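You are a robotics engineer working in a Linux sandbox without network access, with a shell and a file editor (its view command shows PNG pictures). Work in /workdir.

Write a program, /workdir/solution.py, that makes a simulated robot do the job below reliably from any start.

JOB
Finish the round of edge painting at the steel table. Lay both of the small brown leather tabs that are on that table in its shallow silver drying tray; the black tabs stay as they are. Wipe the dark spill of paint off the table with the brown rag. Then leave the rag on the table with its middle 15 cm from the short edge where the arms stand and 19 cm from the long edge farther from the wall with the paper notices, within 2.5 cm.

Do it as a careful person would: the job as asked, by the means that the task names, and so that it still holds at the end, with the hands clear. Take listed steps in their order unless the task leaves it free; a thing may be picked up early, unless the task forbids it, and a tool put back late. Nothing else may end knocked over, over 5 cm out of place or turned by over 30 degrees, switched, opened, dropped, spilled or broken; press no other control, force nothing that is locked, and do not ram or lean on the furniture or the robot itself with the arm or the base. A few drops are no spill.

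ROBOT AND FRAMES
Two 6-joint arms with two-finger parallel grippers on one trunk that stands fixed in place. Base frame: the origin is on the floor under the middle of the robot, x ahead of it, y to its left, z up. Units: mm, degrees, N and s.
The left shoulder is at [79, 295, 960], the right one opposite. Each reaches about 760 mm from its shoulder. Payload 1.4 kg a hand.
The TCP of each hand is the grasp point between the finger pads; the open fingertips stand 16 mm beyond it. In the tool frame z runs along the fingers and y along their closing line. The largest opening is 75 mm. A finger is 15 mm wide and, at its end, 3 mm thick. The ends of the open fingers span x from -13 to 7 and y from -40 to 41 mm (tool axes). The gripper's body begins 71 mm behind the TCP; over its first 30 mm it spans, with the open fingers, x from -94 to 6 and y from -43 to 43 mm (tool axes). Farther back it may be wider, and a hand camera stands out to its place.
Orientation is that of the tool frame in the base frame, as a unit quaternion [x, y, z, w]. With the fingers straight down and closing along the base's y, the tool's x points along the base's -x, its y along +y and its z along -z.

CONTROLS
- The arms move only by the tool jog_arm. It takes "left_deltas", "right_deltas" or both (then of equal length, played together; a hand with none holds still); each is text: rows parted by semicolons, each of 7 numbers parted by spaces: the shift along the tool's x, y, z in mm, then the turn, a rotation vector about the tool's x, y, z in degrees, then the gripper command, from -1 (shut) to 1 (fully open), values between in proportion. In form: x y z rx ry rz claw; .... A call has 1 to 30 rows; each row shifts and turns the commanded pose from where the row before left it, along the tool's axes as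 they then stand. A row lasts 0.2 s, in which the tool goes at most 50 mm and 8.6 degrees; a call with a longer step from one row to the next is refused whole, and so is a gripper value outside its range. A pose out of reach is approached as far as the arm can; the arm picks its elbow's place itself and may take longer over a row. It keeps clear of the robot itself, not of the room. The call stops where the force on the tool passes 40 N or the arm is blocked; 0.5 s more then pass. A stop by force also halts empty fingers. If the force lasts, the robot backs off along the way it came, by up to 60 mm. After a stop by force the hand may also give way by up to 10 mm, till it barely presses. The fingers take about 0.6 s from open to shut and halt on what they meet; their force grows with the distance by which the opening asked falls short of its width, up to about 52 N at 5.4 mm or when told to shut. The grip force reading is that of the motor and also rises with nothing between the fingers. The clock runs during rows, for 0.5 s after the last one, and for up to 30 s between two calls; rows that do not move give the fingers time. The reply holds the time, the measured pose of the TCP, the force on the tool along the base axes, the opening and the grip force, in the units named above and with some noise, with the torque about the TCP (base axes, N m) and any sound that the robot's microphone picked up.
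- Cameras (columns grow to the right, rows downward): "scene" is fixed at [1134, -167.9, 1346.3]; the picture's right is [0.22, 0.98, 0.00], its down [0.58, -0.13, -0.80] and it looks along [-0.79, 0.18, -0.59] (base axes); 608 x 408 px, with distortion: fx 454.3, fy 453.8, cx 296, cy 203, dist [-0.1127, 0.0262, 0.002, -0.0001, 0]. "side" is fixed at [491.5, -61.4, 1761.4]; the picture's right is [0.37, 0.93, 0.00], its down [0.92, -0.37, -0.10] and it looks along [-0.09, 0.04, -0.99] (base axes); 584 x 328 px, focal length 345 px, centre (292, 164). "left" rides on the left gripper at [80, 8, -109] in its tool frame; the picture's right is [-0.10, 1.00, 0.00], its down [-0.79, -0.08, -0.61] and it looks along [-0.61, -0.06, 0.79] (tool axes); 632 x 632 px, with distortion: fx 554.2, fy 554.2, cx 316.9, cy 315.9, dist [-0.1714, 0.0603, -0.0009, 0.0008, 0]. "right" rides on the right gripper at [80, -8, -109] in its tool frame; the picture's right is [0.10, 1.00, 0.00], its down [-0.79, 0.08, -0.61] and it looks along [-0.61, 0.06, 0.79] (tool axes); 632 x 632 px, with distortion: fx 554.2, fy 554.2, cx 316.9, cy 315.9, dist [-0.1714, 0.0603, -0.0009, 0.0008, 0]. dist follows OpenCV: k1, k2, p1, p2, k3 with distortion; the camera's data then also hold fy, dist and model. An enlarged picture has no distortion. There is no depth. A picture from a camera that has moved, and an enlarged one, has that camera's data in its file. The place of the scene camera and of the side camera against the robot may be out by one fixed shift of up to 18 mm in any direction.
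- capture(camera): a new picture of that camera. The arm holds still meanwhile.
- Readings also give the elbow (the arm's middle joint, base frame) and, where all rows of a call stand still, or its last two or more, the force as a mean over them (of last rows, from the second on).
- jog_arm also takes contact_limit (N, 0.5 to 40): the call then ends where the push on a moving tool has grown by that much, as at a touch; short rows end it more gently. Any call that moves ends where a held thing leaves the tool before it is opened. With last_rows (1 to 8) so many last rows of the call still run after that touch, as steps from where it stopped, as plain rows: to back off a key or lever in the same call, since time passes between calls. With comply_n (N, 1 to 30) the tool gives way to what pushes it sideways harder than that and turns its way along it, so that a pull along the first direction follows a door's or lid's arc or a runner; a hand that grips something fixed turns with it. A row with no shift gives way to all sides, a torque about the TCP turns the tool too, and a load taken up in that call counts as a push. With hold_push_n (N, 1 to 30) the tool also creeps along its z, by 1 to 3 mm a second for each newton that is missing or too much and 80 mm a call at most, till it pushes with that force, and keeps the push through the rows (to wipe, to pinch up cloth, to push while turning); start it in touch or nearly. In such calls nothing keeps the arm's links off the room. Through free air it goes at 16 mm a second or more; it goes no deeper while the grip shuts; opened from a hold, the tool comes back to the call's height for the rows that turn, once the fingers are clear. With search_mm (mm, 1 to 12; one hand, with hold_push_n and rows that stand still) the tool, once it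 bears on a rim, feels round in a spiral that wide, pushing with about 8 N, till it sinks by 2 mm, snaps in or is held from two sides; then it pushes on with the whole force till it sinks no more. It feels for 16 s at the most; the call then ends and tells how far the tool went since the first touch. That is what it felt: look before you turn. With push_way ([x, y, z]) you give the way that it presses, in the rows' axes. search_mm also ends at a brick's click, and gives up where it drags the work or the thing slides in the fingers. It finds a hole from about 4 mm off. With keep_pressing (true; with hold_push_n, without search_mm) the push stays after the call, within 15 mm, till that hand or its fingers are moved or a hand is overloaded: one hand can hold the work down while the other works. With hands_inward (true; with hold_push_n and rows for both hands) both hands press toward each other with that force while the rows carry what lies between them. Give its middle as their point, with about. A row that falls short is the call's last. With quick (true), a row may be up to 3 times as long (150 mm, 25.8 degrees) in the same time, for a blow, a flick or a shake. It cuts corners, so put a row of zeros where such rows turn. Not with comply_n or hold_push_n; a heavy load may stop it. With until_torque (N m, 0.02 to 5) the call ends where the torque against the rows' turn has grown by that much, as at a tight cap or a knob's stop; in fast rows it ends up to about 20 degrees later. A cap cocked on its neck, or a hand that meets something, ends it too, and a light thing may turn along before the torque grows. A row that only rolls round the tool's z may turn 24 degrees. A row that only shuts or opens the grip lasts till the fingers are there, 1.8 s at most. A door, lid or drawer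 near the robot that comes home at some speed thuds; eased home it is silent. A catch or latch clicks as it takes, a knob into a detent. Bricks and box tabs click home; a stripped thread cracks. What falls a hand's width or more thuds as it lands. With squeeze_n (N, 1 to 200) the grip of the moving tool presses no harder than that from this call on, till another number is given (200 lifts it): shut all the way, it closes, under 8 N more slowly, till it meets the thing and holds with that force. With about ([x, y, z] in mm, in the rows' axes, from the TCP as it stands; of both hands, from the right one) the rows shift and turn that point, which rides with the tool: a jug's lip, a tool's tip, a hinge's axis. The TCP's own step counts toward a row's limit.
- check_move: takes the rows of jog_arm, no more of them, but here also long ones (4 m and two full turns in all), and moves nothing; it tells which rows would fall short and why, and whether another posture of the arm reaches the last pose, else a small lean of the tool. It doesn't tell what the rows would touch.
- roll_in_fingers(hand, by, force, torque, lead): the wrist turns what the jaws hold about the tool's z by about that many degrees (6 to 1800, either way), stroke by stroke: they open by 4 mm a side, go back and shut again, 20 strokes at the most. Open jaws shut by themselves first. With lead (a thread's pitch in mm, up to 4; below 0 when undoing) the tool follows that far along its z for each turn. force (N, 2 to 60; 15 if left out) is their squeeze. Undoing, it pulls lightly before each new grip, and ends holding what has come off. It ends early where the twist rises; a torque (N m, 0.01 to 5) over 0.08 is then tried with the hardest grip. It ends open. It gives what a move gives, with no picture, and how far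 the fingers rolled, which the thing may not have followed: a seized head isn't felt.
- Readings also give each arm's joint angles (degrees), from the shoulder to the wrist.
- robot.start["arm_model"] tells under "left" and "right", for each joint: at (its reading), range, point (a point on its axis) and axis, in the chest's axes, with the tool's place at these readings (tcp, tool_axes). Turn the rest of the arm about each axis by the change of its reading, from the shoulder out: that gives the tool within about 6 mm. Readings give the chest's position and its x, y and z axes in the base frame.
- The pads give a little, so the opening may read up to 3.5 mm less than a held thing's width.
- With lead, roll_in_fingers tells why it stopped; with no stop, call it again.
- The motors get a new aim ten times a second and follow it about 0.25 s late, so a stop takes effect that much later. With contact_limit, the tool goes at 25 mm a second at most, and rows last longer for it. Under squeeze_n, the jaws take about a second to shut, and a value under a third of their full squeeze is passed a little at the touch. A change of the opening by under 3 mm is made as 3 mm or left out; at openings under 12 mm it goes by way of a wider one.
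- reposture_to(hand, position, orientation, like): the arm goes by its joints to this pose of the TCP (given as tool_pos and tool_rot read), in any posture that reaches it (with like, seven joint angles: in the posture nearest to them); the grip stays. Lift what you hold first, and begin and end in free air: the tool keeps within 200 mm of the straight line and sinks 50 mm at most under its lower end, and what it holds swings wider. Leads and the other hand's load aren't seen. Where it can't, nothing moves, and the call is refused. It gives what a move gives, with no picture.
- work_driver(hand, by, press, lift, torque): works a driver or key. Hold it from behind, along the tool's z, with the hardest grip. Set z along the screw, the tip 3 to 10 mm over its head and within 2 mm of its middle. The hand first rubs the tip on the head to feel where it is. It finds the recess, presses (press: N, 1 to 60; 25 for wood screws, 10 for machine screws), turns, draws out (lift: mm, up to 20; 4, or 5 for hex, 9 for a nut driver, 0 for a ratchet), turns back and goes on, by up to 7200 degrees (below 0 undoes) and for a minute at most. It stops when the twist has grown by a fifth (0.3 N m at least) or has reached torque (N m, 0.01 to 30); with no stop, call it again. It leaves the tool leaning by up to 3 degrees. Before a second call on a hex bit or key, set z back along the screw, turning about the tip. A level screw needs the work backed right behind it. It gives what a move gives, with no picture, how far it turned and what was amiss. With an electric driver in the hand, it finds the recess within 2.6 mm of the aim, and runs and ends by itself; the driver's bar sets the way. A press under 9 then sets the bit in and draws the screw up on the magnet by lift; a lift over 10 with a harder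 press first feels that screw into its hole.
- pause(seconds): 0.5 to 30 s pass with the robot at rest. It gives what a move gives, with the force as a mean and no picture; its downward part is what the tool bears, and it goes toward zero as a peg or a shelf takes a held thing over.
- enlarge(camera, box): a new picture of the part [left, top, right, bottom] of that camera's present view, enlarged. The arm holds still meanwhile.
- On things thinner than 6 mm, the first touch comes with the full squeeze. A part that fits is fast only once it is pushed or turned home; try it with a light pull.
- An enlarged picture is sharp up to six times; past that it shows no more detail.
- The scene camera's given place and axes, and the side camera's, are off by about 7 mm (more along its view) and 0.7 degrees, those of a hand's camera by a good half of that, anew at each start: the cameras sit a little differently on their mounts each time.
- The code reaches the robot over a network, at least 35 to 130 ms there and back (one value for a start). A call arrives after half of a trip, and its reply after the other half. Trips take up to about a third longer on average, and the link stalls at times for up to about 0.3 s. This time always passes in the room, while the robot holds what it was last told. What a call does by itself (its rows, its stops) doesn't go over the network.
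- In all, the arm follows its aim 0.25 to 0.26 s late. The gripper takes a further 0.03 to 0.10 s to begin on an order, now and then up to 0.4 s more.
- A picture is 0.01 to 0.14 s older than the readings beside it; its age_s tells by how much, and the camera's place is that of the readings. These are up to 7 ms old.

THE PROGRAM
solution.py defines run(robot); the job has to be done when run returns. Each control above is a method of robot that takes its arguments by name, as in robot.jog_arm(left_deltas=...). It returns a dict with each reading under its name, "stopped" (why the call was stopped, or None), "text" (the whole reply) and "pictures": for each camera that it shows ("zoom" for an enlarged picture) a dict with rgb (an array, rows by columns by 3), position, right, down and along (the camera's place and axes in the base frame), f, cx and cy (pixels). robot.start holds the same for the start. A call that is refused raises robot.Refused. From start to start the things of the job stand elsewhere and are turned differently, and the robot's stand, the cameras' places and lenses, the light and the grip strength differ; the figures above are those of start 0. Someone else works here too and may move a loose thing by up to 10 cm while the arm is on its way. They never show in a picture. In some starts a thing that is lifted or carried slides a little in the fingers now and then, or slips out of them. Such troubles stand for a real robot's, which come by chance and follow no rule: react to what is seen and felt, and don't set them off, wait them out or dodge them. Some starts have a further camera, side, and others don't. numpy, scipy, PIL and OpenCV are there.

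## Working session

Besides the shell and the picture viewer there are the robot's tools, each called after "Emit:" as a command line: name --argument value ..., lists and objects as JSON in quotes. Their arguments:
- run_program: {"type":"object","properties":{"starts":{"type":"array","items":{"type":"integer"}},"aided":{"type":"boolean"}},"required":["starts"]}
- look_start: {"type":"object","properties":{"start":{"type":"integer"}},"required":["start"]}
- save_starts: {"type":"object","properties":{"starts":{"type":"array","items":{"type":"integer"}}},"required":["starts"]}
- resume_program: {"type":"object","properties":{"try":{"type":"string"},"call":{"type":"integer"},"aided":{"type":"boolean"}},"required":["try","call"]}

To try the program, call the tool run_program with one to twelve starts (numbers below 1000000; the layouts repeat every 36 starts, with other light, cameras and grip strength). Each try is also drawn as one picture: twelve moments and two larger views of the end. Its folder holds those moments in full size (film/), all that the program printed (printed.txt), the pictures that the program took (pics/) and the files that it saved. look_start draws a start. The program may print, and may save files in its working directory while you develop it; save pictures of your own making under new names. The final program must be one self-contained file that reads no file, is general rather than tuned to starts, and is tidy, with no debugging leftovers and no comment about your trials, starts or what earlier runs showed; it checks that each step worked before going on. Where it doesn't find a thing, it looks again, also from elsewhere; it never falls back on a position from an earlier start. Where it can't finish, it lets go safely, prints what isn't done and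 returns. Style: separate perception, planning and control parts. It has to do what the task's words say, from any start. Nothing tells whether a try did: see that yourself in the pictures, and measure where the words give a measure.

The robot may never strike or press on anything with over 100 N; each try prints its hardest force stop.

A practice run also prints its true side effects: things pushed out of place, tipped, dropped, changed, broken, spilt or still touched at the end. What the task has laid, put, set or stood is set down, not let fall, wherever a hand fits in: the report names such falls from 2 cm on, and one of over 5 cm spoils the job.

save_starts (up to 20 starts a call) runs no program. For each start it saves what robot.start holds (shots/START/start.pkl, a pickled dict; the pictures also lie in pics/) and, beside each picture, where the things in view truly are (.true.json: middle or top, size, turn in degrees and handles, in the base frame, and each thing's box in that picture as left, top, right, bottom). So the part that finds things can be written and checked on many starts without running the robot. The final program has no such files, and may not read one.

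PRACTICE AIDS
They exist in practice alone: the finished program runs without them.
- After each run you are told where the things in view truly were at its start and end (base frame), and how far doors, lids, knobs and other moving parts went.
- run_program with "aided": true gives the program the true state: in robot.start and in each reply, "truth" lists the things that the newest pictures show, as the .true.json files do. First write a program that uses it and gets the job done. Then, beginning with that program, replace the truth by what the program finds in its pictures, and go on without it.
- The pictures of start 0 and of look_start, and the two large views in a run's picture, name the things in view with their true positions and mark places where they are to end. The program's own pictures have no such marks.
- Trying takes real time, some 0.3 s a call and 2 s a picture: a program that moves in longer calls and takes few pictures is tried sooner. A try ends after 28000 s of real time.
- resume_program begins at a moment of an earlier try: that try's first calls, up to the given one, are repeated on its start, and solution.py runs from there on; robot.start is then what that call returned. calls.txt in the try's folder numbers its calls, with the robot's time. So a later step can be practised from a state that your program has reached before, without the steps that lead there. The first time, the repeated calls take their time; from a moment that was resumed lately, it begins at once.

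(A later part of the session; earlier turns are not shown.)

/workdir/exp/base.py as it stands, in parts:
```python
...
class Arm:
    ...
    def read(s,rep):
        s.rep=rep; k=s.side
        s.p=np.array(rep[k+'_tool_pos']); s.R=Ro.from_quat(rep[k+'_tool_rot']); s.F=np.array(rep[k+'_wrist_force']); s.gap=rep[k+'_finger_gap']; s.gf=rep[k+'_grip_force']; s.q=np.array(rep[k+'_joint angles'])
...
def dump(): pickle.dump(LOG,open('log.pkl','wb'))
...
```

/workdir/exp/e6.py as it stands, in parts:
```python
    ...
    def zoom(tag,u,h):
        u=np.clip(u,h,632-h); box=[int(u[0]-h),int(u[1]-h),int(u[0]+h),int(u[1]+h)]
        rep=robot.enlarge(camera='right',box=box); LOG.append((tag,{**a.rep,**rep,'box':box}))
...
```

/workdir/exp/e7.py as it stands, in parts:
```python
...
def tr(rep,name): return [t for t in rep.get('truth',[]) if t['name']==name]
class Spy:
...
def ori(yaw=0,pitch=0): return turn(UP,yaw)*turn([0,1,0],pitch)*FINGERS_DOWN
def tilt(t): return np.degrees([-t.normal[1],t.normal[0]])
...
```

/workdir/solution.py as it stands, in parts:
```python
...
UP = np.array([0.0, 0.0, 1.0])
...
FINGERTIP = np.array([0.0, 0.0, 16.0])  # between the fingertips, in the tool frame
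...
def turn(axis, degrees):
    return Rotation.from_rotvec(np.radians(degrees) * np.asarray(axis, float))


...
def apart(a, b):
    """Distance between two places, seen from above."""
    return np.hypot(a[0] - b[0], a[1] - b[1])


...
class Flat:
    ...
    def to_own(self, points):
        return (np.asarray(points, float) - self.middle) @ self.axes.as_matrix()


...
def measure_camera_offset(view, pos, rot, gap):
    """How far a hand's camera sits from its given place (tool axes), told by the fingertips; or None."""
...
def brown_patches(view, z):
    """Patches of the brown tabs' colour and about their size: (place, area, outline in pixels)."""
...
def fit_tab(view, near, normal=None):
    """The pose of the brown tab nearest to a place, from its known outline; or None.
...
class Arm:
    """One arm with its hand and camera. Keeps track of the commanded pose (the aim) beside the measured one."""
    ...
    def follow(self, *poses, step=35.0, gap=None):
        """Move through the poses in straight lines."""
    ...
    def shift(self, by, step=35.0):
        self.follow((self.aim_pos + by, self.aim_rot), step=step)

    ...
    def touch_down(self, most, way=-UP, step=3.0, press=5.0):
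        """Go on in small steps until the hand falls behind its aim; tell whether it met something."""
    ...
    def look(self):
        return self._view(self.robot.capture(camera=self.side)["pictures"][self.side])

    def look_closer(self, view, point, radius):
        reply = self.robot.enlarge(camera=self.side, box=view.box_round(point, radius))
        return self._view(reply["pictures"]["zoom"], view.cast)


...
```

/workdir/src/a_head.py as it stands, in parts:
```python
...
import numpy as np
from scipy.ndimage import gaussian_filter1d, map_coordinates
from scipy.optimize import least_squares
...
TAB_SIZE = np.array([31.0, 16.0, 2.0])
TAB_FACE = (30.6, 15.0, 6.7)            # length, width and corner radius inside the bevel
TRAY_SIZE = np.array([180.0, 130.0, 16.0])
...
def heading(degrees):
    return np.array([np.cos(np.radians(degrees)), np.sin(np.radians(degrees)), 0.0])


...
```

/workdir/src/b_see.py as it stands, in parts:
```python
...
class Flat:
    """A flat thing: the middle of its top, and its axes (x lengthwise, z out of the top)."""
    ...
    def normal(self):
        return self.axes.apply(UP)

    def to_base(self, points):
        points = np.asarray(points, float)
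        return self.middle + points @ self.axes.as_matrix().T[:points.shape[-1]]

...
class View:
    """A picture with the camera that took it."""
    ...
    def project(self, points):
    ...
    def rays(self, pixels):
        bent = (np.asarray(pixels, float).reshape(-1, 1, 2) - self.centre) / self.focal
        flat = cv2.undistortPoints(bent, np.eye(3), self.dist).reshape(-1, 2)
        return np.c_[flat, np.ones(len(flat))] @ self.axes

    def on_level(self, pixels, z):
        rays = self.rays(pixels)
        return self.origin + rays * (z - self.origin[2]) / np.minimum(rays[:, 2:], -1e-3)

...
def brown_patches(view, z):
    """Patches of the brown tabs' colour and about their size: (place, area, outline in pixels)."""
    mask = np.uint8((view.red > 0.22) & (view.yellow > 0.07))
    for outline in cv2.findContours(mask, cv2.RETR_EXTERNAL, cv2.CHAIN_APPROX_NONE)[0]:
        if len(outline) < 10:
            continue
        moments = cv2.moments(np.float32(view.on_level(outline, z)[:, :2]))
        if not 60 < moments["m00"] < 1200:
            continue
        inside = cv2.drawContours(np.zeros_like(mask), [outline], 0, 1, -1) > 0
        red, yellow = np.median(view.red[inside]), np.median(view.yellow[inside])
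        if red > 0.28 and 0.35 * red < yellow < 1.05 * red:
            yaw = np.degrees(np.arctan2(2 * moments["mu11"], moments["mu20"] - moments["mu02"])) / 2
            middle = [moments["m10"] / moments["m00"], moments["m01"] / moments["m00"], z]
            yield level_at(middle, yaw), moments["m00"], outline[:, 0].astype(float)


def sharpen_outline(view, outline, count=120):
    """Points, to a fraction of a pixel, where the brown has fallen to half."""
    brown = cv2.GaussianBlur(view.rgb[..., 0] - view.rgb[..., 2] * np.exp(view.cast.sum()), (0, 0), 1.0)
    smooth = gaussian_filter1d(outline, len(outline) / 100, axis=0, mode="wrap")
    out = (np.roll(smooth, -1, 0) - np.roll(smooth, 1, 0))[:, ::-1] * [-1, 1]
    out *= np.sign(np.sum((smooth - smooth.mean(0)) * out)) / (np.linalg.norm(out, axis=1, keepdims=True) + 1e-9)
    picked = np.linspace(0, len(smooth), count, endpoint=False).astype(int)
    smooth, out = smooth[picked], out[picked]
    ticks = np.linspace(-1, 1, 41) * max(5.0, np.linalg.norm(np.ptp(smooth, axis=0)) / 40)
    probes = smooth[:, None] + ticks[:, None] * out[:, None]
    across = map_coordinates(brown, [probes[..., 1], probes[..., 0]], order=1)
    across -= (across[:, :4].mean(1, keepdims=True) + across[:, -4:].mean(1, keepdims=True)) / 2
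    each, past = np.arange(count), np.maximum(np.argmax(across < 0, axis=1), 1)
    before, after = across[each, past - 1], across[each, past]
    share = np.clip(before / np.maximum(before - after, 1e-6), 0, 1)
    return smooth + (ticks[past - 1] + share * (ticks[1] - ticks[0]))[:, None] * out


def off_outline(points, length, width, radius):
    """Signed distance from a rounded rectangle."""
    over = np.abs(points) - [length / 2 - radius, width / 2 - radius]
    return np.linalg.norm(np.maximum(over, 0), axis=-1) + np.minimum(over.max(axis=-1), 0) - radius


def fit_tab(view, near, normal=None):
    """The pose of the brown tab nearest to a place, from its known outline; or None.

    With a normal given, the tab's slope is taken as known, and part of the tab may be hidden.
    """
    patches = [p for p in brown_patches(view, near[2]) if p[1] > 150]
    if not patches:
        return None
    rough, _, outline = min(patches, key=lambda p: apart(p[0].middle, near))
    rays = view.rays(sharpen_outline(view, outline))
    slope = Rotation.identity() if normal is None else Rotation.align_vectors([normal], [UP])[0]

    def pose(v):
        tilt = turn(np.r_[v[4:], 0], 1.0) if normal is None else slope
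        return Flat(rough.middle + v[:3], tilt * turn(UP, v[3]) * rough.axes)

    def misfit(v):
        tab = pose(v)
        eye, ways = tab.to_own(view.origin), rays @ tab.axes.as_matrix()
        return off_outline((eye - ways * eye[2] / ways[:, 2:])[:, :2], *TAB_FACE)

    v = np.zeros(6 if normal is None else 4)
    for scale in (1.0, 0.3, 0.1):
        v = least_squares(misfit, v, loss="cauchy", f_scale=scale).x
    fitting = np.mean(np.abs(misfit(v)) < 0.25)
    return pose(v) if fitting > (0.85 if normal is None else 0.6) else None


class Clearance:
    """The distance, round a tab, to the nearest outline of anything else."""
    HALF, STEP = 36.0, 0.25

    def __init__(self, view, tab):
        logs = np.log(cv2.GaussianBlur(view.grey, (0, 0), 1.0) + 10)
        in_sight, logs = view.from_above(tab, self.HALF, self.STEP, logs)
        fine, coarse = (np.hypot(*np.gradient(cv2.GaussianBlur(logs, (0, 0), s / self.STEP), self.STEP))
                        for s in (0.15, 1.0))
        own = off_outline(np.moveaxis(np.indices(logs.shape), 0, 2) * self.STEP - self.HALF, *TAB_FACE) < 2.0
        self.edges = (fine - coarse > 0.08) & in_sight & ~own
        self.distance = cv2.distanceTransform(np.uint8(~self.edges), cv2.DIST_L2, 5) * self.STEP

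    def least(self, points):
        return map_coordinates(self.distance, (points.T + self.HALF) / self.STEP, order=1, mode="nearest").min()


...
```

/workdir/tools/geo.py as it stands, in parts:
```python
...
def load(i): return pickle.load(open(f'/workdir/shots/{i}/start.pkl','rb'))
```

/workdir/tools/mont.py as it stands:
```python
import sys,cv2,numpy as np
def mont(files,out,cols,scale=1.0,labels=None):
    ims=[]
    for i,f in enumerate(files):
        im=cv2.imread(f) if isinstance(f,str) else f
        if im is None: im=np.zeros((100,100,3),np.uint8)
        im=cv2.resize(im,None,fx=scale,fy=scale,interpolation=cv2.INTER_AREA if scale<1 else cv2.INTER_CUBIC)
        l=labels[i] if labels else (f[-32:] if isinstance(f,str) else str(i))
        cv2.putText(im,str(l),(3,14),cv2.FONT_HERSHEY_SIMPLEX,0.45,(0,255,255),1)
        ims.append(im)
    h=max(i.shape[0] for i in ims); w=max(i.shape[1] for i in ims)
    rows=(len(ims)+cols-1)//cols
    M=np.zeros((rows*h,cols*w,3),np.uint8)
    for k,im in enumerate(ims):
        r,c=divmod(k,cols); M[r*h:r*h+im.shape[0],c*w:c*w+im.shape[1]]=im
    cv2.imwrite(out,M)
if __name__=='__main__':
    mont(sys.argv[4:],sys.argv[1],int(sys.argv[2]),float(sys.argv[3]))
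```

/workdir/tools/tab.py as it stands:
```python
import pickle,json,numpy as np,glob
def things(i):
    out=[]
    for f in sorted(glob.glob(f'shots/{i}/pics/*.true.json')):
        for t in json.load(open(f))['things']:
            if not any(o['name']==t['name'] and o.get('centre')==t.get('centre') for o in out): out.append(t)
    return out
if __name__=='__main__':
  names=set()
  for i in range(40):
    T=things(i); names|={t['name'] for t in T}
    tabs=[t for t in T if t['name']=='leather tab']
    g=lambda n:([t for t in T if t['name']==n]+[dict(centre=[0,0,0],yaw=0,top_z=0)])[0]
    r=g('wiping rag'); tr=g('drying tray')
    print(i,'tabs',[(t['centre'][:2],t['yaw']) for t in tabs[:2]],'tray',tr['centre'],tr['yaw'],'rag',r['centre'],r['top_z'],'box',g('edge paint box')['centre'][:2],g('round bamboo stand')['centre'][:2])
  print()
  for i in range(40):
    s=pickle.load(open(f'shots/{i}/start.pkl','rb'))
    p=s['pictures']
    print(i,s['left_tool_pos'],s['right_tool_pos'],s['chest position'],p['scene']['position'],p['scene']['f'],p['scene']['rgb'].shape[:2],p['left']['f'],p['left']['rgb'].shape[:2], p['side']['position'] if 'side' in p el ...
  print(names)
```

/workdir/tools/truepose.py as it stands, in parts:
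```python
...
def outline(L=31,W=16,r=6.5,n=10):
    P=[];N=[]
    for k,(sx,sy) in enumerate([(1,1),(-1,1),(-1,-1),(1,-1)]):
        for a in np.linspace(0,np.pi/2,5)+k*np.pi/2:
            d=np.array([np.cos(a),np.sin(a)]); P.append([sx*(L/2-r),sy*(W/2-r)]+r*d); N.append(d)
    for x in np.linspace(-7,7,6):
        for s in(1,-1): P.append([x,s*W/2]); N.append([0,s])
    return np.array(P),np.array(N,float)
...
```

View /workdir/view/a.png

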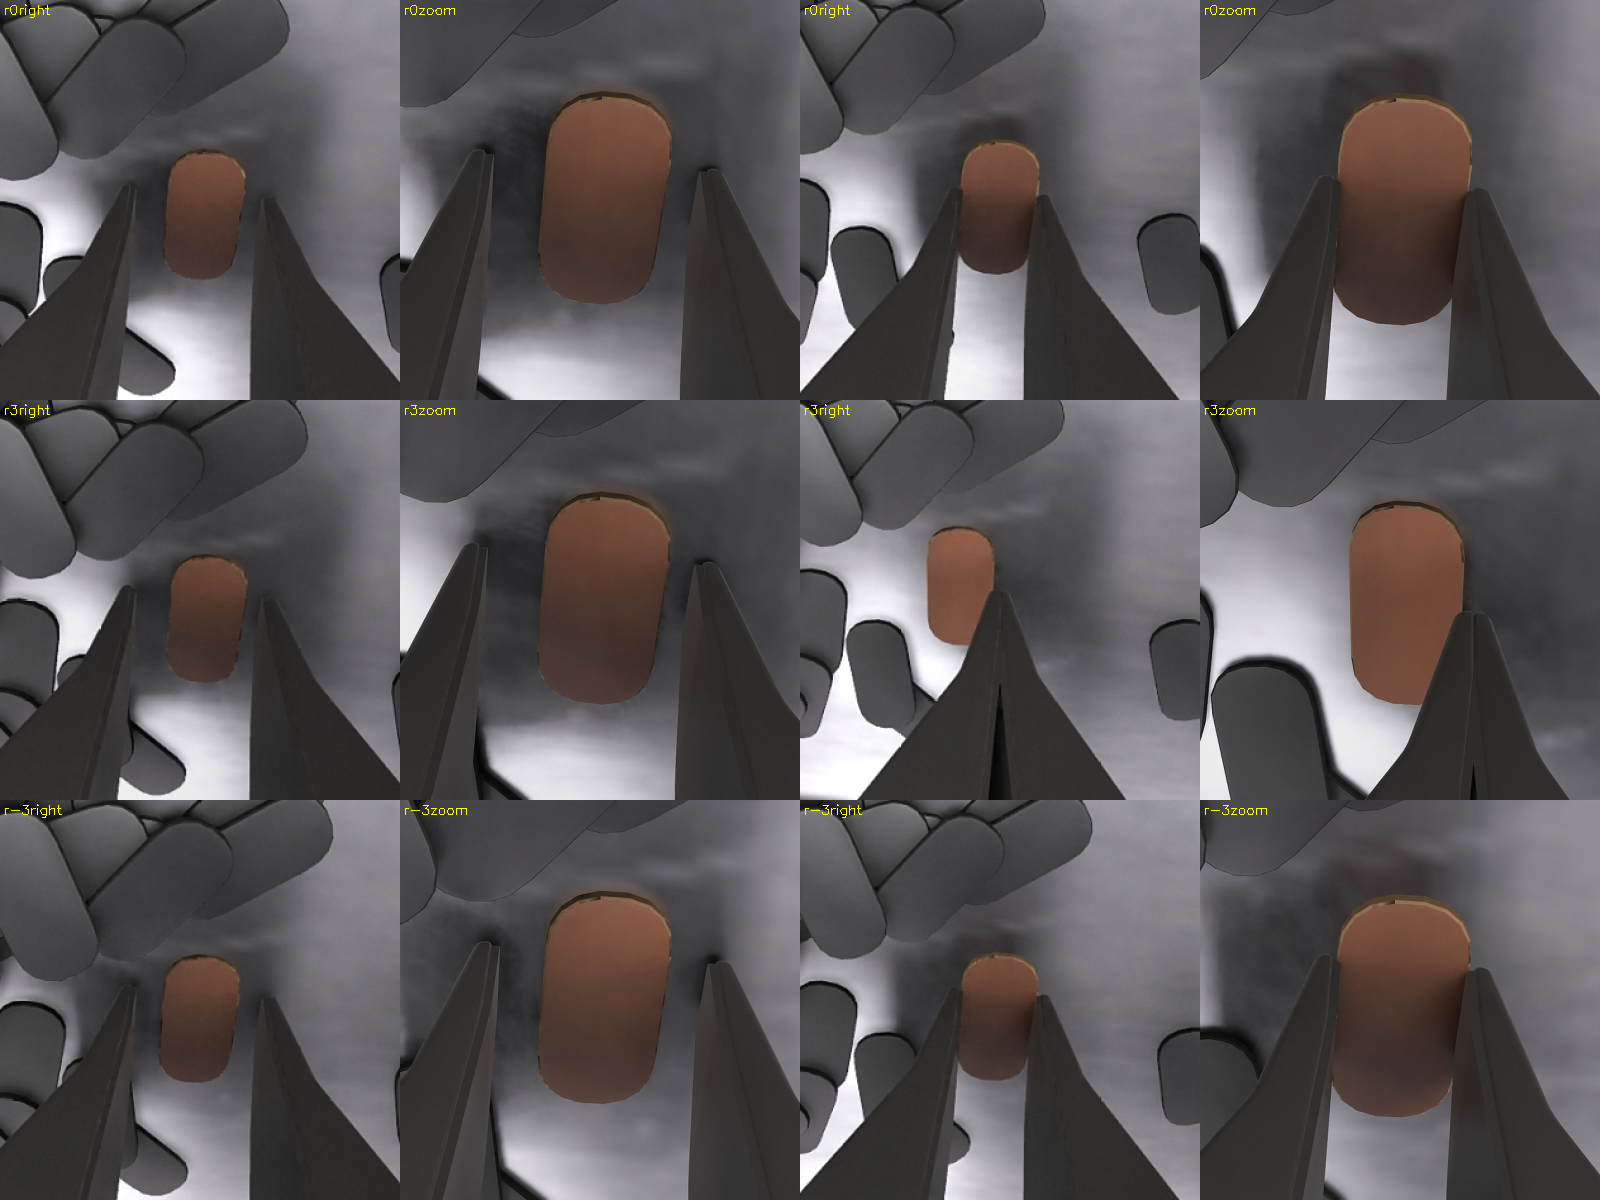

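```bash
cd /workdir; sed -n '1,/^def tilt/p' exp/e7.py > exp/spy.py; cat > exp/e8.py <<'E'
def run(robot):
    robot=Spy(robot); a=Arm(robot,'right')
    c=np.array(tr(robot.start,'drying tray')[0]['centre'])
    a.follow((np.array([c[0]-170,c[1],930]),ori(0,-15)),(np.array([c[0]-50,c[1],825]),ori(0,-25)),gap=45)
    robot.tag='cal'; off=measure_camera_offset(a.look(),a.pos,a.rot,a.gap); print('offset',off); a.camera_offset=off
    place=np.array(tr(robot.start,'leather tab')[1]['centre'])
    a.follow((np.array([c[0]-170,c[1]+50,900]),ori(0,-15)),(place+[0,0,110],ori(0)),gap=45)
    def see(place,normal=None):
        v=a.look(); P=list(brown_patches(v,place[2])); place=min(P,key=lambda p:apart(p[0].middle,place))[0].middle
        return v,fit_tab(a.look_closer(v,place,24),place,normal)
    robot.tag='first'; v,tab=see(place)
    for yaw in(-45,0,45,135,90):
        robot.tag=f'y{yaw}'; a.follow((tab.middle+[0,0,95],ori(yaw)),(tab.middle+[0,0,70],ori(yaw)))
        v,t=see(tab.middle); print(yaw,None if t is None else (tilt(t),t.middle))
    tab=t; slope=Rotation.align_vectors([tab.normal],[UP])[0]; spot=tab.middle+[-22,65,0]; Z=[]
    for roll in(4,-4,-4,4):
        R=slope*ori(90)*turn([1,0,0],roll)
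        a.follow((spot+[0,0,40]-R.apply(FINGERTIP),R),gap=75); a.follow((spot+[0,0,8]-R.apply(FINGERTIP),R),step=6)
        a.touch_down(30,press=9)
        Z.append((np.degrees((slope*ori(90)).inv().apply(a.rot.apply([0,1,0]))[2]),tab.to_own(a.tip)[2],(a.pos-a.aim_pos)[2])); a.shift(45*UP)
    Z=np.array(Z); print(Z.T)
    p,m=Z[Z[:,0]>0].mean(0),Z[Z[:,0]<0].mean(0); k=np.radians(39.5)
    r0=((p[0]+m[0])-(p[1]-m[1])/k)/2; print('level at roll',round(r0,2),'height',round(p[1]-k*(p[0]-r0),2))
    pickle.dump(robot.log,open('log.pkl','wb'))
E
cat src/*.py exp/spy.py exp/e8.py > solution.py; python3 -c "import solution"
```

```text
(no output)
```

Emit:
run_program --starts '[5,13,22,16]' --aided true

```text
start 5: the program crashed; ended at 7 s after 5 calls; force stops 0; side effects: none; picture: runs/013_start5/film.png
truly, at the start (base frame, mm): leather tab middle [367.0, -85.0, 751.0], turned -106.0 degrees; drying tray middle [600.0, -245.0, 758.0], turned 0.0 degrees; leather tab middle [422.0, -15.0, 751.0], turned -90.0 degrees; wiping rag middle [436.0, 143.0, 760.0], its own corners [[357.0, 187.0, 759.0], [362.0, 91.0, 762.0], [510.0, 70.0, 757.0], [502.0, 163.0, 760.0]], 39% lying open; steel table top [930.0, 80.0, 750.0], turned -90.0 degrees; pink paint box flap middle [364.0, -152.0, 807.0], turned to -0.0 degrees (shut 0.0, open 115.0); leather tab middle [340.0, -68.0, 751.0], turned -58.0 degrees; edge paint box middle [360.0, -194.0, 788.0], turned -95.0 degrees; pink box roller middle [358.0, -224.0, 794.0], turned to 0.0 degrees (shut 0.0, open 360.0); leather tab middle [324.0, 7.0, 751.0], turned -88.0 degrees; leather tab middle [346.0, 14.0, 751.0], turned -66.0 degrees; leather tab middle [370.0, 3.0, 751.0], turned -68.0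 degrees; round bamboo stand middle [374.0, -198.0, 759.0], turned -90.0 degrees; leather tab middle [419.0, -96.0, 754.0], turned -45.0 degrees; leather tab middle [423.0, -82.0, 753.0], turned -13.0 degrees; leather tab middle [432.0, -75.0, 759.0], turned 2.0 degrees
truly, at the end (base frame, mm): leather tab middle [367.0, -85.0, 751.0], turned -106.0 degrees; drying tray middle [600.0, -245.0, 758.0], turned 0.0 degrees; leather tab middle [422.0, -15.0, 751.0], turned -90.0 degrees; wiping rag middle [436.0, 143.0, 760.0], its own corners [[357.0, 187.0, 759.0], [362.0, 91.0, 762.0], [510.0, 70.0, 757.0], [502.0, 163.0, 760.0]], 39% lying open; steel table top [930.0, 80.0, 750.0], turned -90.0 degrees; leather tab middle [441.0, -44.0, 758.0], turned 54.0 degrees; leather tab middle [462.0, -42.0, 761.0], turned -64.0 degrees; leather tab middle [426.0, -52.0, 754.0], turned 37.0 degrees; leather tab middle [458.0, -48.0, 756.0], turned 25.0 degrees; leather tab middle [432.0, -75.0, 759.0], turned 2.0 degrees; leather tab middle [427.0, -58.0, 751.0], turned 51.0 degrees; leather tab middle [478.0, -17.0, 761.0], turned 74.0 degrees; leather tab middle [458.0, -37.0, 751.0], turned 14.0 degrees; leather tab middle [429.0, -78.0, 755.0], turned -7.0 degrees; leather tab middle [443.0, -75.0, 756.0], turned 56.0 degrees; leather tab middle [485.0, -40.0, 763.0], turned 6.0 degrees
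truly, parts that move: pink paint box flap turns from 0 (shut) to 115 (open) degrees: -0 at the start, -0 to -0 on the way, -0 at the end; pink box roller turns from 0 (shut) to 360 (open) degrees: 0 at the start, 0 to 0 on the way, 0 at the end
offset [-1.8  0.1  1.5]
Traceback (most recent call last):
  File "solution.py", line 440, in run
    robot.tag=f'y{yaw}'; a.follow((tab.middle+[0,0,95],ori(yaw)),(tab.middle+[0,0,70],ori(yaw)))
                                   ^^^^^^^^^^
AttributeError: 'NoneType' object has no attribute 'middle'

start 13: the program crashed; ended at 6 s after 5 calls; force stops 0; side effects: none; picture: runs/013_start13/film.png
truly, at the start (base frame, mm): leather tab middle [342.0, -135.0, 751.0], turned -90.0 degrees; drying tray middle [550.0, -295.0, 758.0], turned 0.0 degrees; leather tab middle [372.0, -65.0, 751.0], turned -90.0 degrees; wiping rag middle [386.0, 93.0, 760.0], its own corners [[307.0, 137.0, 759.0], [312.0, 41.0, 762.0], [460.0, 20.0, 757.0], [452.0, 113.0, 760.0]], 39% lying open; steel table top [880.0, 30.0, 750.0], turned -90.0 degrees; pink paint box flap middle [314.0, -202.0, 807.0], turned to -0.0 degrees (shut 0.0, open 115.0); leather tab middle [290.0, -118.0, 751.0], turned -58.0 degrees; leather tab middle [382.0, -125.0, 759.0], turned 2.0 degrees; leather tab middle [376.0, -102.0, 754.0], turned 37.0 degrees; leather tab middle [379.0, -128.0, 755.0], turned -7.0 degrees; leather tab middle [391.0, -94.0, 758.0], turned 54.0 degrees; leather tab middle [320.0, -47.0, 751.0], turned -68.0 degrees; leather tab middle [369.0, -146.0, 754.0], turned -45.0 degrees; leather tab middle [373.0, -132.0, 753.0], turned -13.0 degrees; leather tab middle [377.0, -108.0, 751.0], turned 51.0 degrees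; leather tab middle [393.0, -125.0, 756.0], turned 56.0 degrees
truly, at the end (base frame, mm): leather tab middle [342.0, -135.0, 751.0], turned -90.0 degrees; drying tray middle [550.0, -295.0, 758.0], turned 0.0 degrees; leather tab middle [372.0, -65.0, 751.0], turned -90.0 degrees; wiping rag middle [386.0, 93.0, 760.0], its own corners [[307.0, 137.0, 759.0], [312.0, 41.0, 762.0], [460.0, 20.0, 757.0], [452.0, 113.0, 760.0]], 39% lying open; steel table top [880.0, 30.0, 750.0], turned -90.0 degrees; leather tab middle [391.0, -94.0, 758.0], turned 54.0 degrees; leather tab middle [412.0, -92.0, 761.0], turned -64.0 degrees; leather tab middle [376.0, -102.0, 754.0], turned 37.0 degrees; leather tab middle [408.0, -98.0, 756.0], turned 25.0 degrees; leather tab middle [428.0, -67.0, 761.0], turned 74.0 degrees; leather tab middle [397.0, -36.0, 753.0], turned -79.0 degrees; leather tab middle [377.0, -108.0, 751.0], turned 51.0 degrees; leather tab middle [382.0, -125.0, 759.0], turned 2.0 degrees; leather tab middle [408.0, -87.0, 751.0], turned 14.0 degrees; leather tab middle [429.0, -84.0, 758.0], turned 43.0 degrees; leather tab middle [435.0, -90.0, 763.0], turned 6.0 degrees
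truly, parts that move: pink paint box flap turns from 0 (shut) to 115 (open) degrees: -0 at the start, -0 to -0 on the way, -0 at the end
offset [-2.   0.6 -3.4]
Traceback (most recent call last):
  File "solution.py", line 440, in run
    robot.tag=f'y{yaw}'; a.follow((tab.middle+[0,0,95],ori(yaw)),(tab.middle+[0,0,70],ori(yaw)))
                                   ^^^^^^^^^^
AttributeError: 'NoneType' object has no attribute 'middle'

start 22: the program crashed; ended at 7 s after 5 calls; force stops 0; side effects: none; picture: runs/013_start22/film.png
truly, at the start (base frame, mm): leather tab middle [392.0, -85.0, 751.0], turned -90.0 degrees; drying tray middle [600.0, -245.0, 758.0], turned 0.0 degrees; leather tab middle [422.0, -15.0, 751.0], turned -90.0 degrees; wiping rag middle [436.0, 143.0, 760.0], its own corners [[357.0, 187.0, 759.0], [362.0, 91.0, 762.0], [510.0, 70.0, 757.0], [502.0, 163.0, 760.0]], 39% lying open; steel table top [930.0, 80.0, 750.0], turned -90.0 degrees; pink paint box flap middle [364.0, -152.0, 807.0], turned to -0.0 degrees (shut 0.0, open 115.0); leather tab middle [340.0, -68.0, 751.0], turned -58.0 degrees; leather tab middle [324.0, 7.0, 751.0], turned -88.0 degrees; leather tab middle [347.0, 14.0, 751.0], turned -66.0 degrees; edge paint box middle [360.0, -194.0, 788.0], turned -95.0 degrees; leather tab middle [439.0, 27.0, 751.0], turned -40.0 degrees; leather tab middle [370.0, 3.0, 751.0], turned -68.0 degrees; pink box roller middle [358.0, -224.0, 794.0], turned to 0.0 degrees (shut 0.0, open 360.0); leather tab middle [499.0, 76.0, 751.0], turned -45.0 degrees; leather tab middle [447.0, 14.0, 753.0], turned -79.0 degrees; leather tab middle [470.0, 25.0, 752.0], turned 75.0 degrees
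truly, at the end (base frame, mm): leather tab middle [392.0, -85.0, 751.0], turned -90.0 degrees; drying tray middle [600.0, -245.0, 758.0], turned 0.0 degrees; leather tab middle [422.0, -15.0, 751.0], turned -90.0 degrees; wiping rag middle [436.0, 143.0, 760.0], its own corners [[357.0, 187.0, 759.0], [362.0, 91.0, 762.0], [510.0, 70.0, 757.0], [502.0, 163.0, 760.0]], 39% lying open; steel table top [930.0, 80.0, 750.0], turned -90.0 degrees; leather tab middle [441.0, -45.0, 758.0], turned 54.0 degrees; leather tab middle [462.0, -42.0, 761.0], turned -64.0 degrees; leather tab middle [426.0, -52.0, 754.0], turned 37.0 degrees; leather tab middle [458.0, -48.0, 756.0], turned 25.0 degrees; leather tab middle [432.0, -76.0, 759.0], turned 2.0 degrees; leather tab middle [427.0, -58.0, 751.0], turned 51.0 degrees; leather tab middle [478.0, -17.0, 761.0], turned 74.0 degrees; leather tab middle [458.0, -37.0, 751.0], turned 14.0 degrees; leather tab middle [485.0, -40.0, 763.0], turned 6.0 degrees; leather tab middle [479.0, -34.0, 758.0], turned 43.0 degrees; leather tab middle [429.0, -78.0, 755.0], turned -7.0 degrees
truly, parts that move: pink paint box flap turns from 0 (shut) to 115 (open) degrees: -0 at the start, -0 to -0 on the way, -0 at the end; pink box roller turns from 0 (shut) to 360 (open) degrees: 0 at the start, 0 to 0 on the way, 0 at the end
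offset [-1.4  1.2 -1.4]
Traceback (most recent call last):
  File "solution.py", line 440, in run
    robot.tag=f'y{yaw}'; a.follow((tab.middle+[0,0,95],ori(yaw)),(tab.middle+[0,0,70],ori(yaw)))
                                   ^^^^^^^^^^
AttributeError: 'NoneType' object has no attribute 'middle'

start 16: the program crashed; ended at 6 s after 5 calls; force stops 0; side effects: none; picture: runs/013_start16/film.png
truly, at the start (base frame, mm): leather tab middle [392.0, -85.0, 751.0], turned -90.0 degrees; drying tray middle [600.0, -245.0, 758.0], turned 0.0 degrees; leather tab middle [410.0, -7.0, 751.0], turned 91.0 degrees; wiping rag middle [436.0, 143.0, 760.0], its own corners [[357.0, 187.0, 759.0], [362.0, 91.0, 762.0], [510.0, 70.0, 757.0], [502.0, 163.0, 760.0]], 39% lying open; steel table top [930.0, 80.0, 750.0], turned -90.0 degrees; pink paint box flap middle [364.0, -152.0, 807.0], turned to -0.0 degrees (shut 0.0, open 115.0); edge paint box middle [360.0, -194.0, 788.0], turned -95.0 degrees; pink box roller middle [358.0, -224.0, 794.0], turned to 0.0 degrees (shut 0.0, open 360.0); round bamboo stand middle [374.0, -199.0, 759.0], turned -90.0 degrees; leather tab middle [425.0, -118.0, 755.0], turned -63.0 degrees; leather tab middle [419.0, -96.0, 754.0], turned -45.0 degrees; leather tab middle [444.0, -136.0, 755.0], turned -35.0 degrees; leather tab middle [460.0, -144.0, 761.0], turned 11.0 degrees; leather tab middle [439.0, -123.0, 752.0], turned 10.0 degrees; leather tab middle [443.0, -99.0, 759.0], turned -43.0 degrees; leather tab middle [434.0, -106.0, 752.0], turned 20.0 degrees
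truly, at the end (base frame, mm): leather tab middle [392.0, -85.0, 751.0], turned -90.0 degrees; drying tray middle [600.0, -245.0, 758.0], turned 0.0 degrees; leather tab middle [410.0, -7.0, 751.0], turned 91.0 degrees; wiping rag middle [436.0, 143.0, 760.0], its own corners [[357.0, 187.0, 759.0], [362.0, 91.0, 762.0], [510.0, 70.0, 757.0], [502.0, 163.0, 760.0]], 39% lying open; steel table top [930.0, 80.0, 750.0], turned -90.0 degrees; leather tab middle [441.0, -45.0, 758.0], turned 54.0 degrees; leather tab middle [426.0, -52.0, 754.0], turned 37.0 degrees; leather tab middle [462.0, -42.0, 761.0], turned -64.0 degrees; leather tab middle [447.0, 14.0, 753.0], turned -79.0 degrees; leather tab middle [370.0, 3.0, 751.0], turned -68.0 degrees; leather tab middle [458.0, -48.0, 756.0], turned 25.0 degrees; leather tab middle [439.0, 27.0, 751.0], turned -40.0 degrees; leather tab middle [478.0, -17.0, 761.0], turned 74.0 degrees; leather tab middle [427.0, -58.0, 751.0], turned 51.0 degrees; leather tab middle [432.0, -76.0, 759.0], turned 2.0 degrees; leather tab middle [458.0, -37.0, 751.0], turned 14.0 degrees
truly, parts that move: pink paint box flap turns from 0 (shut) to 115 (open) degrees: -0 at the start, -0 to -0 on the way, -0 at the end; pink box roller turns from 0 (shut) to 360 (open) degrees: 0 at the start, 0 to 0 on the way, 0 at the end
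offset [-1.7  2.6  4. ]
Traceback (most recent call last):
  File "solution.py", line 440, in run
    robot.tag=f'y{yaw}'; a.follow((tab.middle+[0,0,95],ori(yaw)),(tab.middle+[0,0,70],ori(yaw)))
                                   ^^^^^^^^^^
AttributeError: 'NoneType' object has no attribute 'middle'
```

```bash
cd /workdir; ls runs/013_start5/pics; cat runs/013_start5/pics/005_zoom.json | head -c 600; cat > tools/lib.py <<'E'
import sys,glob,json,pickle,os; sys.path.insert(0,'/workdir/tools')
from mont import mont
exec(''.join(open(f).read() for f in sorted(glob.glob('/workdir/src/*.py'))))
np.set_printoptions(precision=2,suppress=True,linewidth=200)
def pic(f):
    j=json.load(open(f[:-4]+'.json')); j['rgb']=cv2.imread(f)[...,::-1].copy(); return j
def bgr(v): return np.uint8(np.clip(v.rgb[...,::-1],0,255)).copy()
def start(i): return pickle.load(open(f'/workdir/shots/{i}/start.pkl','rb'))
from tab import things
E
cat > /tmp/v.py <<'E'
exec(open('tools/lib.py').read())
ims=[]
for s in(5,22):
    v=View(pic(glob.glob(f'runs/013_start{s}/pics/*zoom.png')[0])); im=bgr(v)
    for f,ar,o in brown_patches(v,751):
        print(f.middle,ar)
        for q in sharpen_outline(v,o): cv2.circle(im,tuple(np.int32(q)),1,(0,255,0),-1)
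    ims.append(im[130:500,60:570])
mont(ims,'view/a.png',2,1.5)
E
python3 /tmp/v.py
```

```text
000_left.json
000_left.png
000_right.json
000_right.png
000_scene.json
000_scene.png
000_side.json
000_side.png
002_right.json
002_right.png
005_right.json
005_right.png
006_zoom.json
006_zoom.png
[429.     4.52 751.  ] 477.3966489818308
[425.98  -0.88 751.  ] 473.4898885456896cat: runs/013_start5/pics/005_zoom.json: No such file or directory
```

View /workdir/view/a.png

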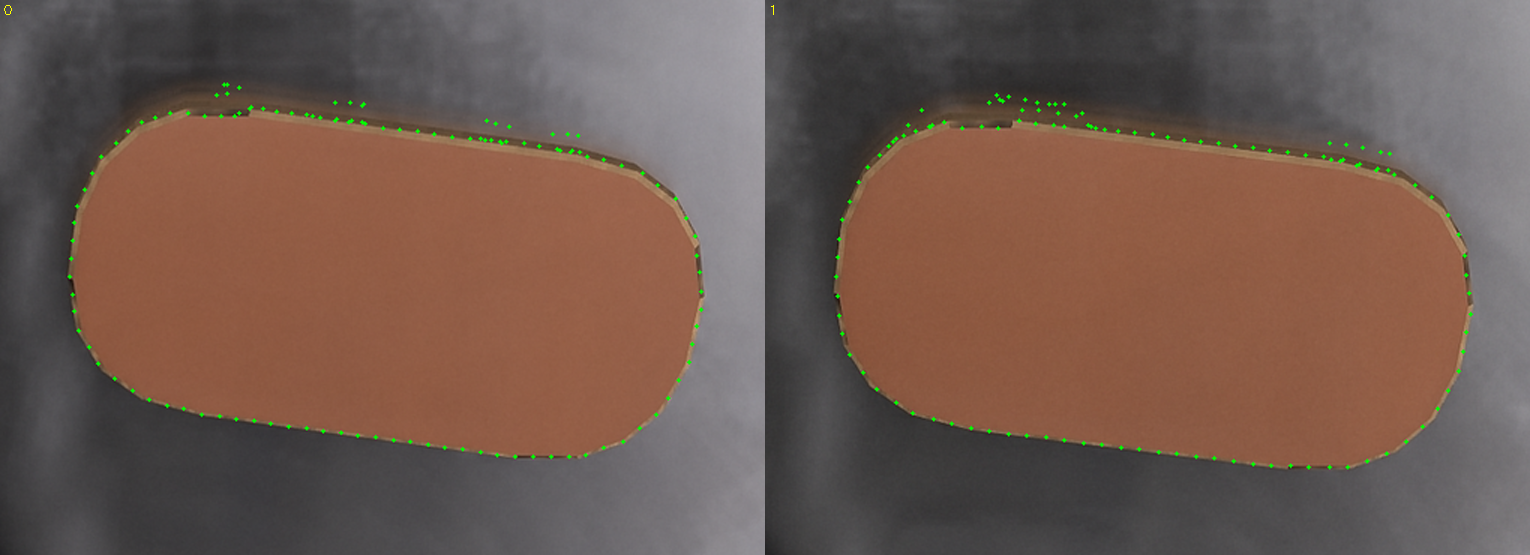

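```bash
cd /workdir; python3 - <<'E'
s=open('src/b_see.py').read()
i=s.index('def sharpen_outline'); j=s.index('class Clearance')
new='''def off_outline(points, length, width, radius):
    """Signed distance from a rounded rectangle."""
    over = np.abs(points) - [length / 2 - radius, width / 2 - radius]
    return np.linalg.norm(np.maximum(over, 0), axis=-1) + np.minimum(over.max(axis=-1), 0) - radius


def outline_points(length, width, radius, count):
    """Points along a rounded rectangle, with their outward normals."""
    ways = np.array([heading(a)[:2] for a in np.arange(count) * 360 / count]) * [length, width]
    points = ways / 2
    for _ in range(4):
        out = np.sign(points) * np.maximum(np.abs(points) - [length / 2 - radius, width / 2 - radius], 0)
        out /= np.linalg.norm(out, axis=1, keepdims=True)
        points = points - out * off_outline(points, length, width, radius)[:, None]
    return points, out


def face_border(view, logs, tab, span):
    """Pixels where, going outward near the expected outline, the even colour of a tab's top first ends."""
    points, out = outline_points(*TAB_FACE, 120)
    ticks = np.arange(-span, span, 0.04)
    probes = view.project(tab.to_base(points[:, None] + ticks[:, None] * out[:, None]))
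    change = np.linalg.norm(np.gradient(cv2.remap(logs, np.float32(probes), None, cv2.INTER_CUBIC), 0.04, axis=1), axis=2)
    peaks = (change[:, 1:-1] > 0.5) & (change[:, 1:-1] >= change[:, 2:]) & (change[:, 1:-1] >= change[:, :-2])
    from_brown = map_coordinates(view.red, probes[:, 0, ::-1].T, order=1) > 0.15
    found = np.flatnonzero(peaks.any(axis=1) & from_brown)
    return probes[found, peaks[found].argmax(axis=1) + 1]


def fit_tab(view, near, normal=None):
    """The pose of the brown tab nearest to a place, from its known outline in an enlarged picture; or None.

    With a normal given, the tab's slope is taken as known, and part of the tab may be hidden.
    """
    patches = [patch for patch, area in brown_patches(view, near[2]) if area > 150]
    if not patches:
        return None
    rough = min(patches, key=lambda patch: apart(patch.middle, near))
    logs = np.log(cv2.GaussianBlur(view.rgb, (0, 0), 1.3) + 15)
    slope = Rotation.align_vectors([UP if normal is None else normal], [UP])[0]

    def pose(v):
        tilt = turn(np.r_[v[4:], 0], 1.0) if normal is None else slope
        return Flat(rough.middle + v[:3], tilt * turn(UP, v[3]) * rough.axes)

    def misfit(v, rays):
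        tab = pose(v)
        eye, ways = tab.to_own(view.origin), rays @ tab.axes.as_matrix()
        return off_outline((eye - ways * eye[2] / ways[:, 2:])[:, :2], *TAB_FACE)

    v = np.zeros(6 if normal is None else 4)
    for span in (4.0, 2.5, 1.2, 0.7):
        pixels = face_border(view, logs, pose(v), span)
        if len(pixels) < 50:
            return None
        fit = least_squares(misfit, v, loss="cauchy", f_scale=span / 8, args=[view.rays(pixels)])
        v = fit.x
    return pose(v) if np.sum(np.abs(fit.fun) < 0.2) > (100 if normal is None else 70) else None


'''
s=s[:i]+new+s[j:]
s=s.replace(', moments["m00"], outline[:, 0].astype(float)',', moments["m00"]').replace('(place, area, outline in pixels)','(pose, area)')
open('src/b_see.py','w').write(s)
s=open('src/a_head.py').read().replace('gaussian_filter1d, ','').replace('(30.6, 15.0, 6.7) ','(30.6, 15.0, 6.7) ')
open('src/a_head.py','w').write(s)
E
cat > /tmp/v.py <<'E'
exec(open('tools/lib.py').read())
ims=[]
F=[glob.glob(f'runs/013_start{s}/pics/*zoom.png')[0] for s in(5,22,13,16)]+sorted(glob.glob('runs/012_start5/pics/*zoom.png'))[:12]
for f in F:
    v=View(pic(f)); im=bgr(v); near=v.on_level([[316,316]],751)[0]
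    t=fit_tab(v,near)
    if t is None: print(f,None); 
    else:
        logs = np.log(cv2.GaussianBlur(v.rgb, (0, 0), 1.3) + 15); px=face_border(v,logs,t,.7); r=v.rays(px); e=t.to_own(v.origin); w=r@t.axes.as_matrix(); m=off_outline((e-w*e[2]/w[:,2:])[:,:2],*TAB_FACE)
        print(f[5:],t.middle,np.degrees([-t.normal[1],t.normal[0]]),len(px),np.percentile(np.abs(m),[50,90]))
        for q in px: cv2.circle(im,tuple(np.int32(q+.5)),1,(0,255,0),-1)
    ims.append(im[60:570,60:570])
mont([ims[i] for i in(0,1,5,8,9,15)],'view/a.png',3,1)
E
python3 /tmp/v.py
```

```text
013_start5/pics/006_zoom.png [425.27   3.29 760.71] [ 1.3  -2.95] 120 [0.03 0.14]
013_start22/pics/006_zoom.png [423.17  -1.74 759.08] [ 1.7 -2.1] 120 [0.03 0.13]
013_start13/pics/006_zoom.png [369.64 -58.72 754.13] [-0.05  0.6 ] 120 [0.04 0.15]
013_start16/pics/006_zoom.png [409.43  -6.44 762.02] [-1.44 -0.35] 120 [0.03 0.12]
runs/012_start5/pics/006_zoom.png None
runs/012_start5/pics/009_zoom.png None
runs/012_start5/pics/021_zoom.png None
runs/012_start5/pics/028_zoom.png None
runs/012_start5/pics/040_zoom.png None
runs/012_start5/pics/045_zoom.png None
012_start5/pics/052_zoom.png [423.85   3.34 762.77] [ 3.25 -4.04] 120 [0.03 0.22]
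012_start5/pics/056_zoom.png [423.99   3.49 761.91] [ 3.43 -4.82] 120 [0.06 0.22]
runs/012_start5/pics/065_zoom.png None
runs/012_start5/pics/077_zoom.png None
012_start5/pics/088_zoom.png [422.12   2.58 759.83] [ 6.46 -3.13] 120 [0.05 0.25]
runs/012_start5/pics/100_zoom.png None
```

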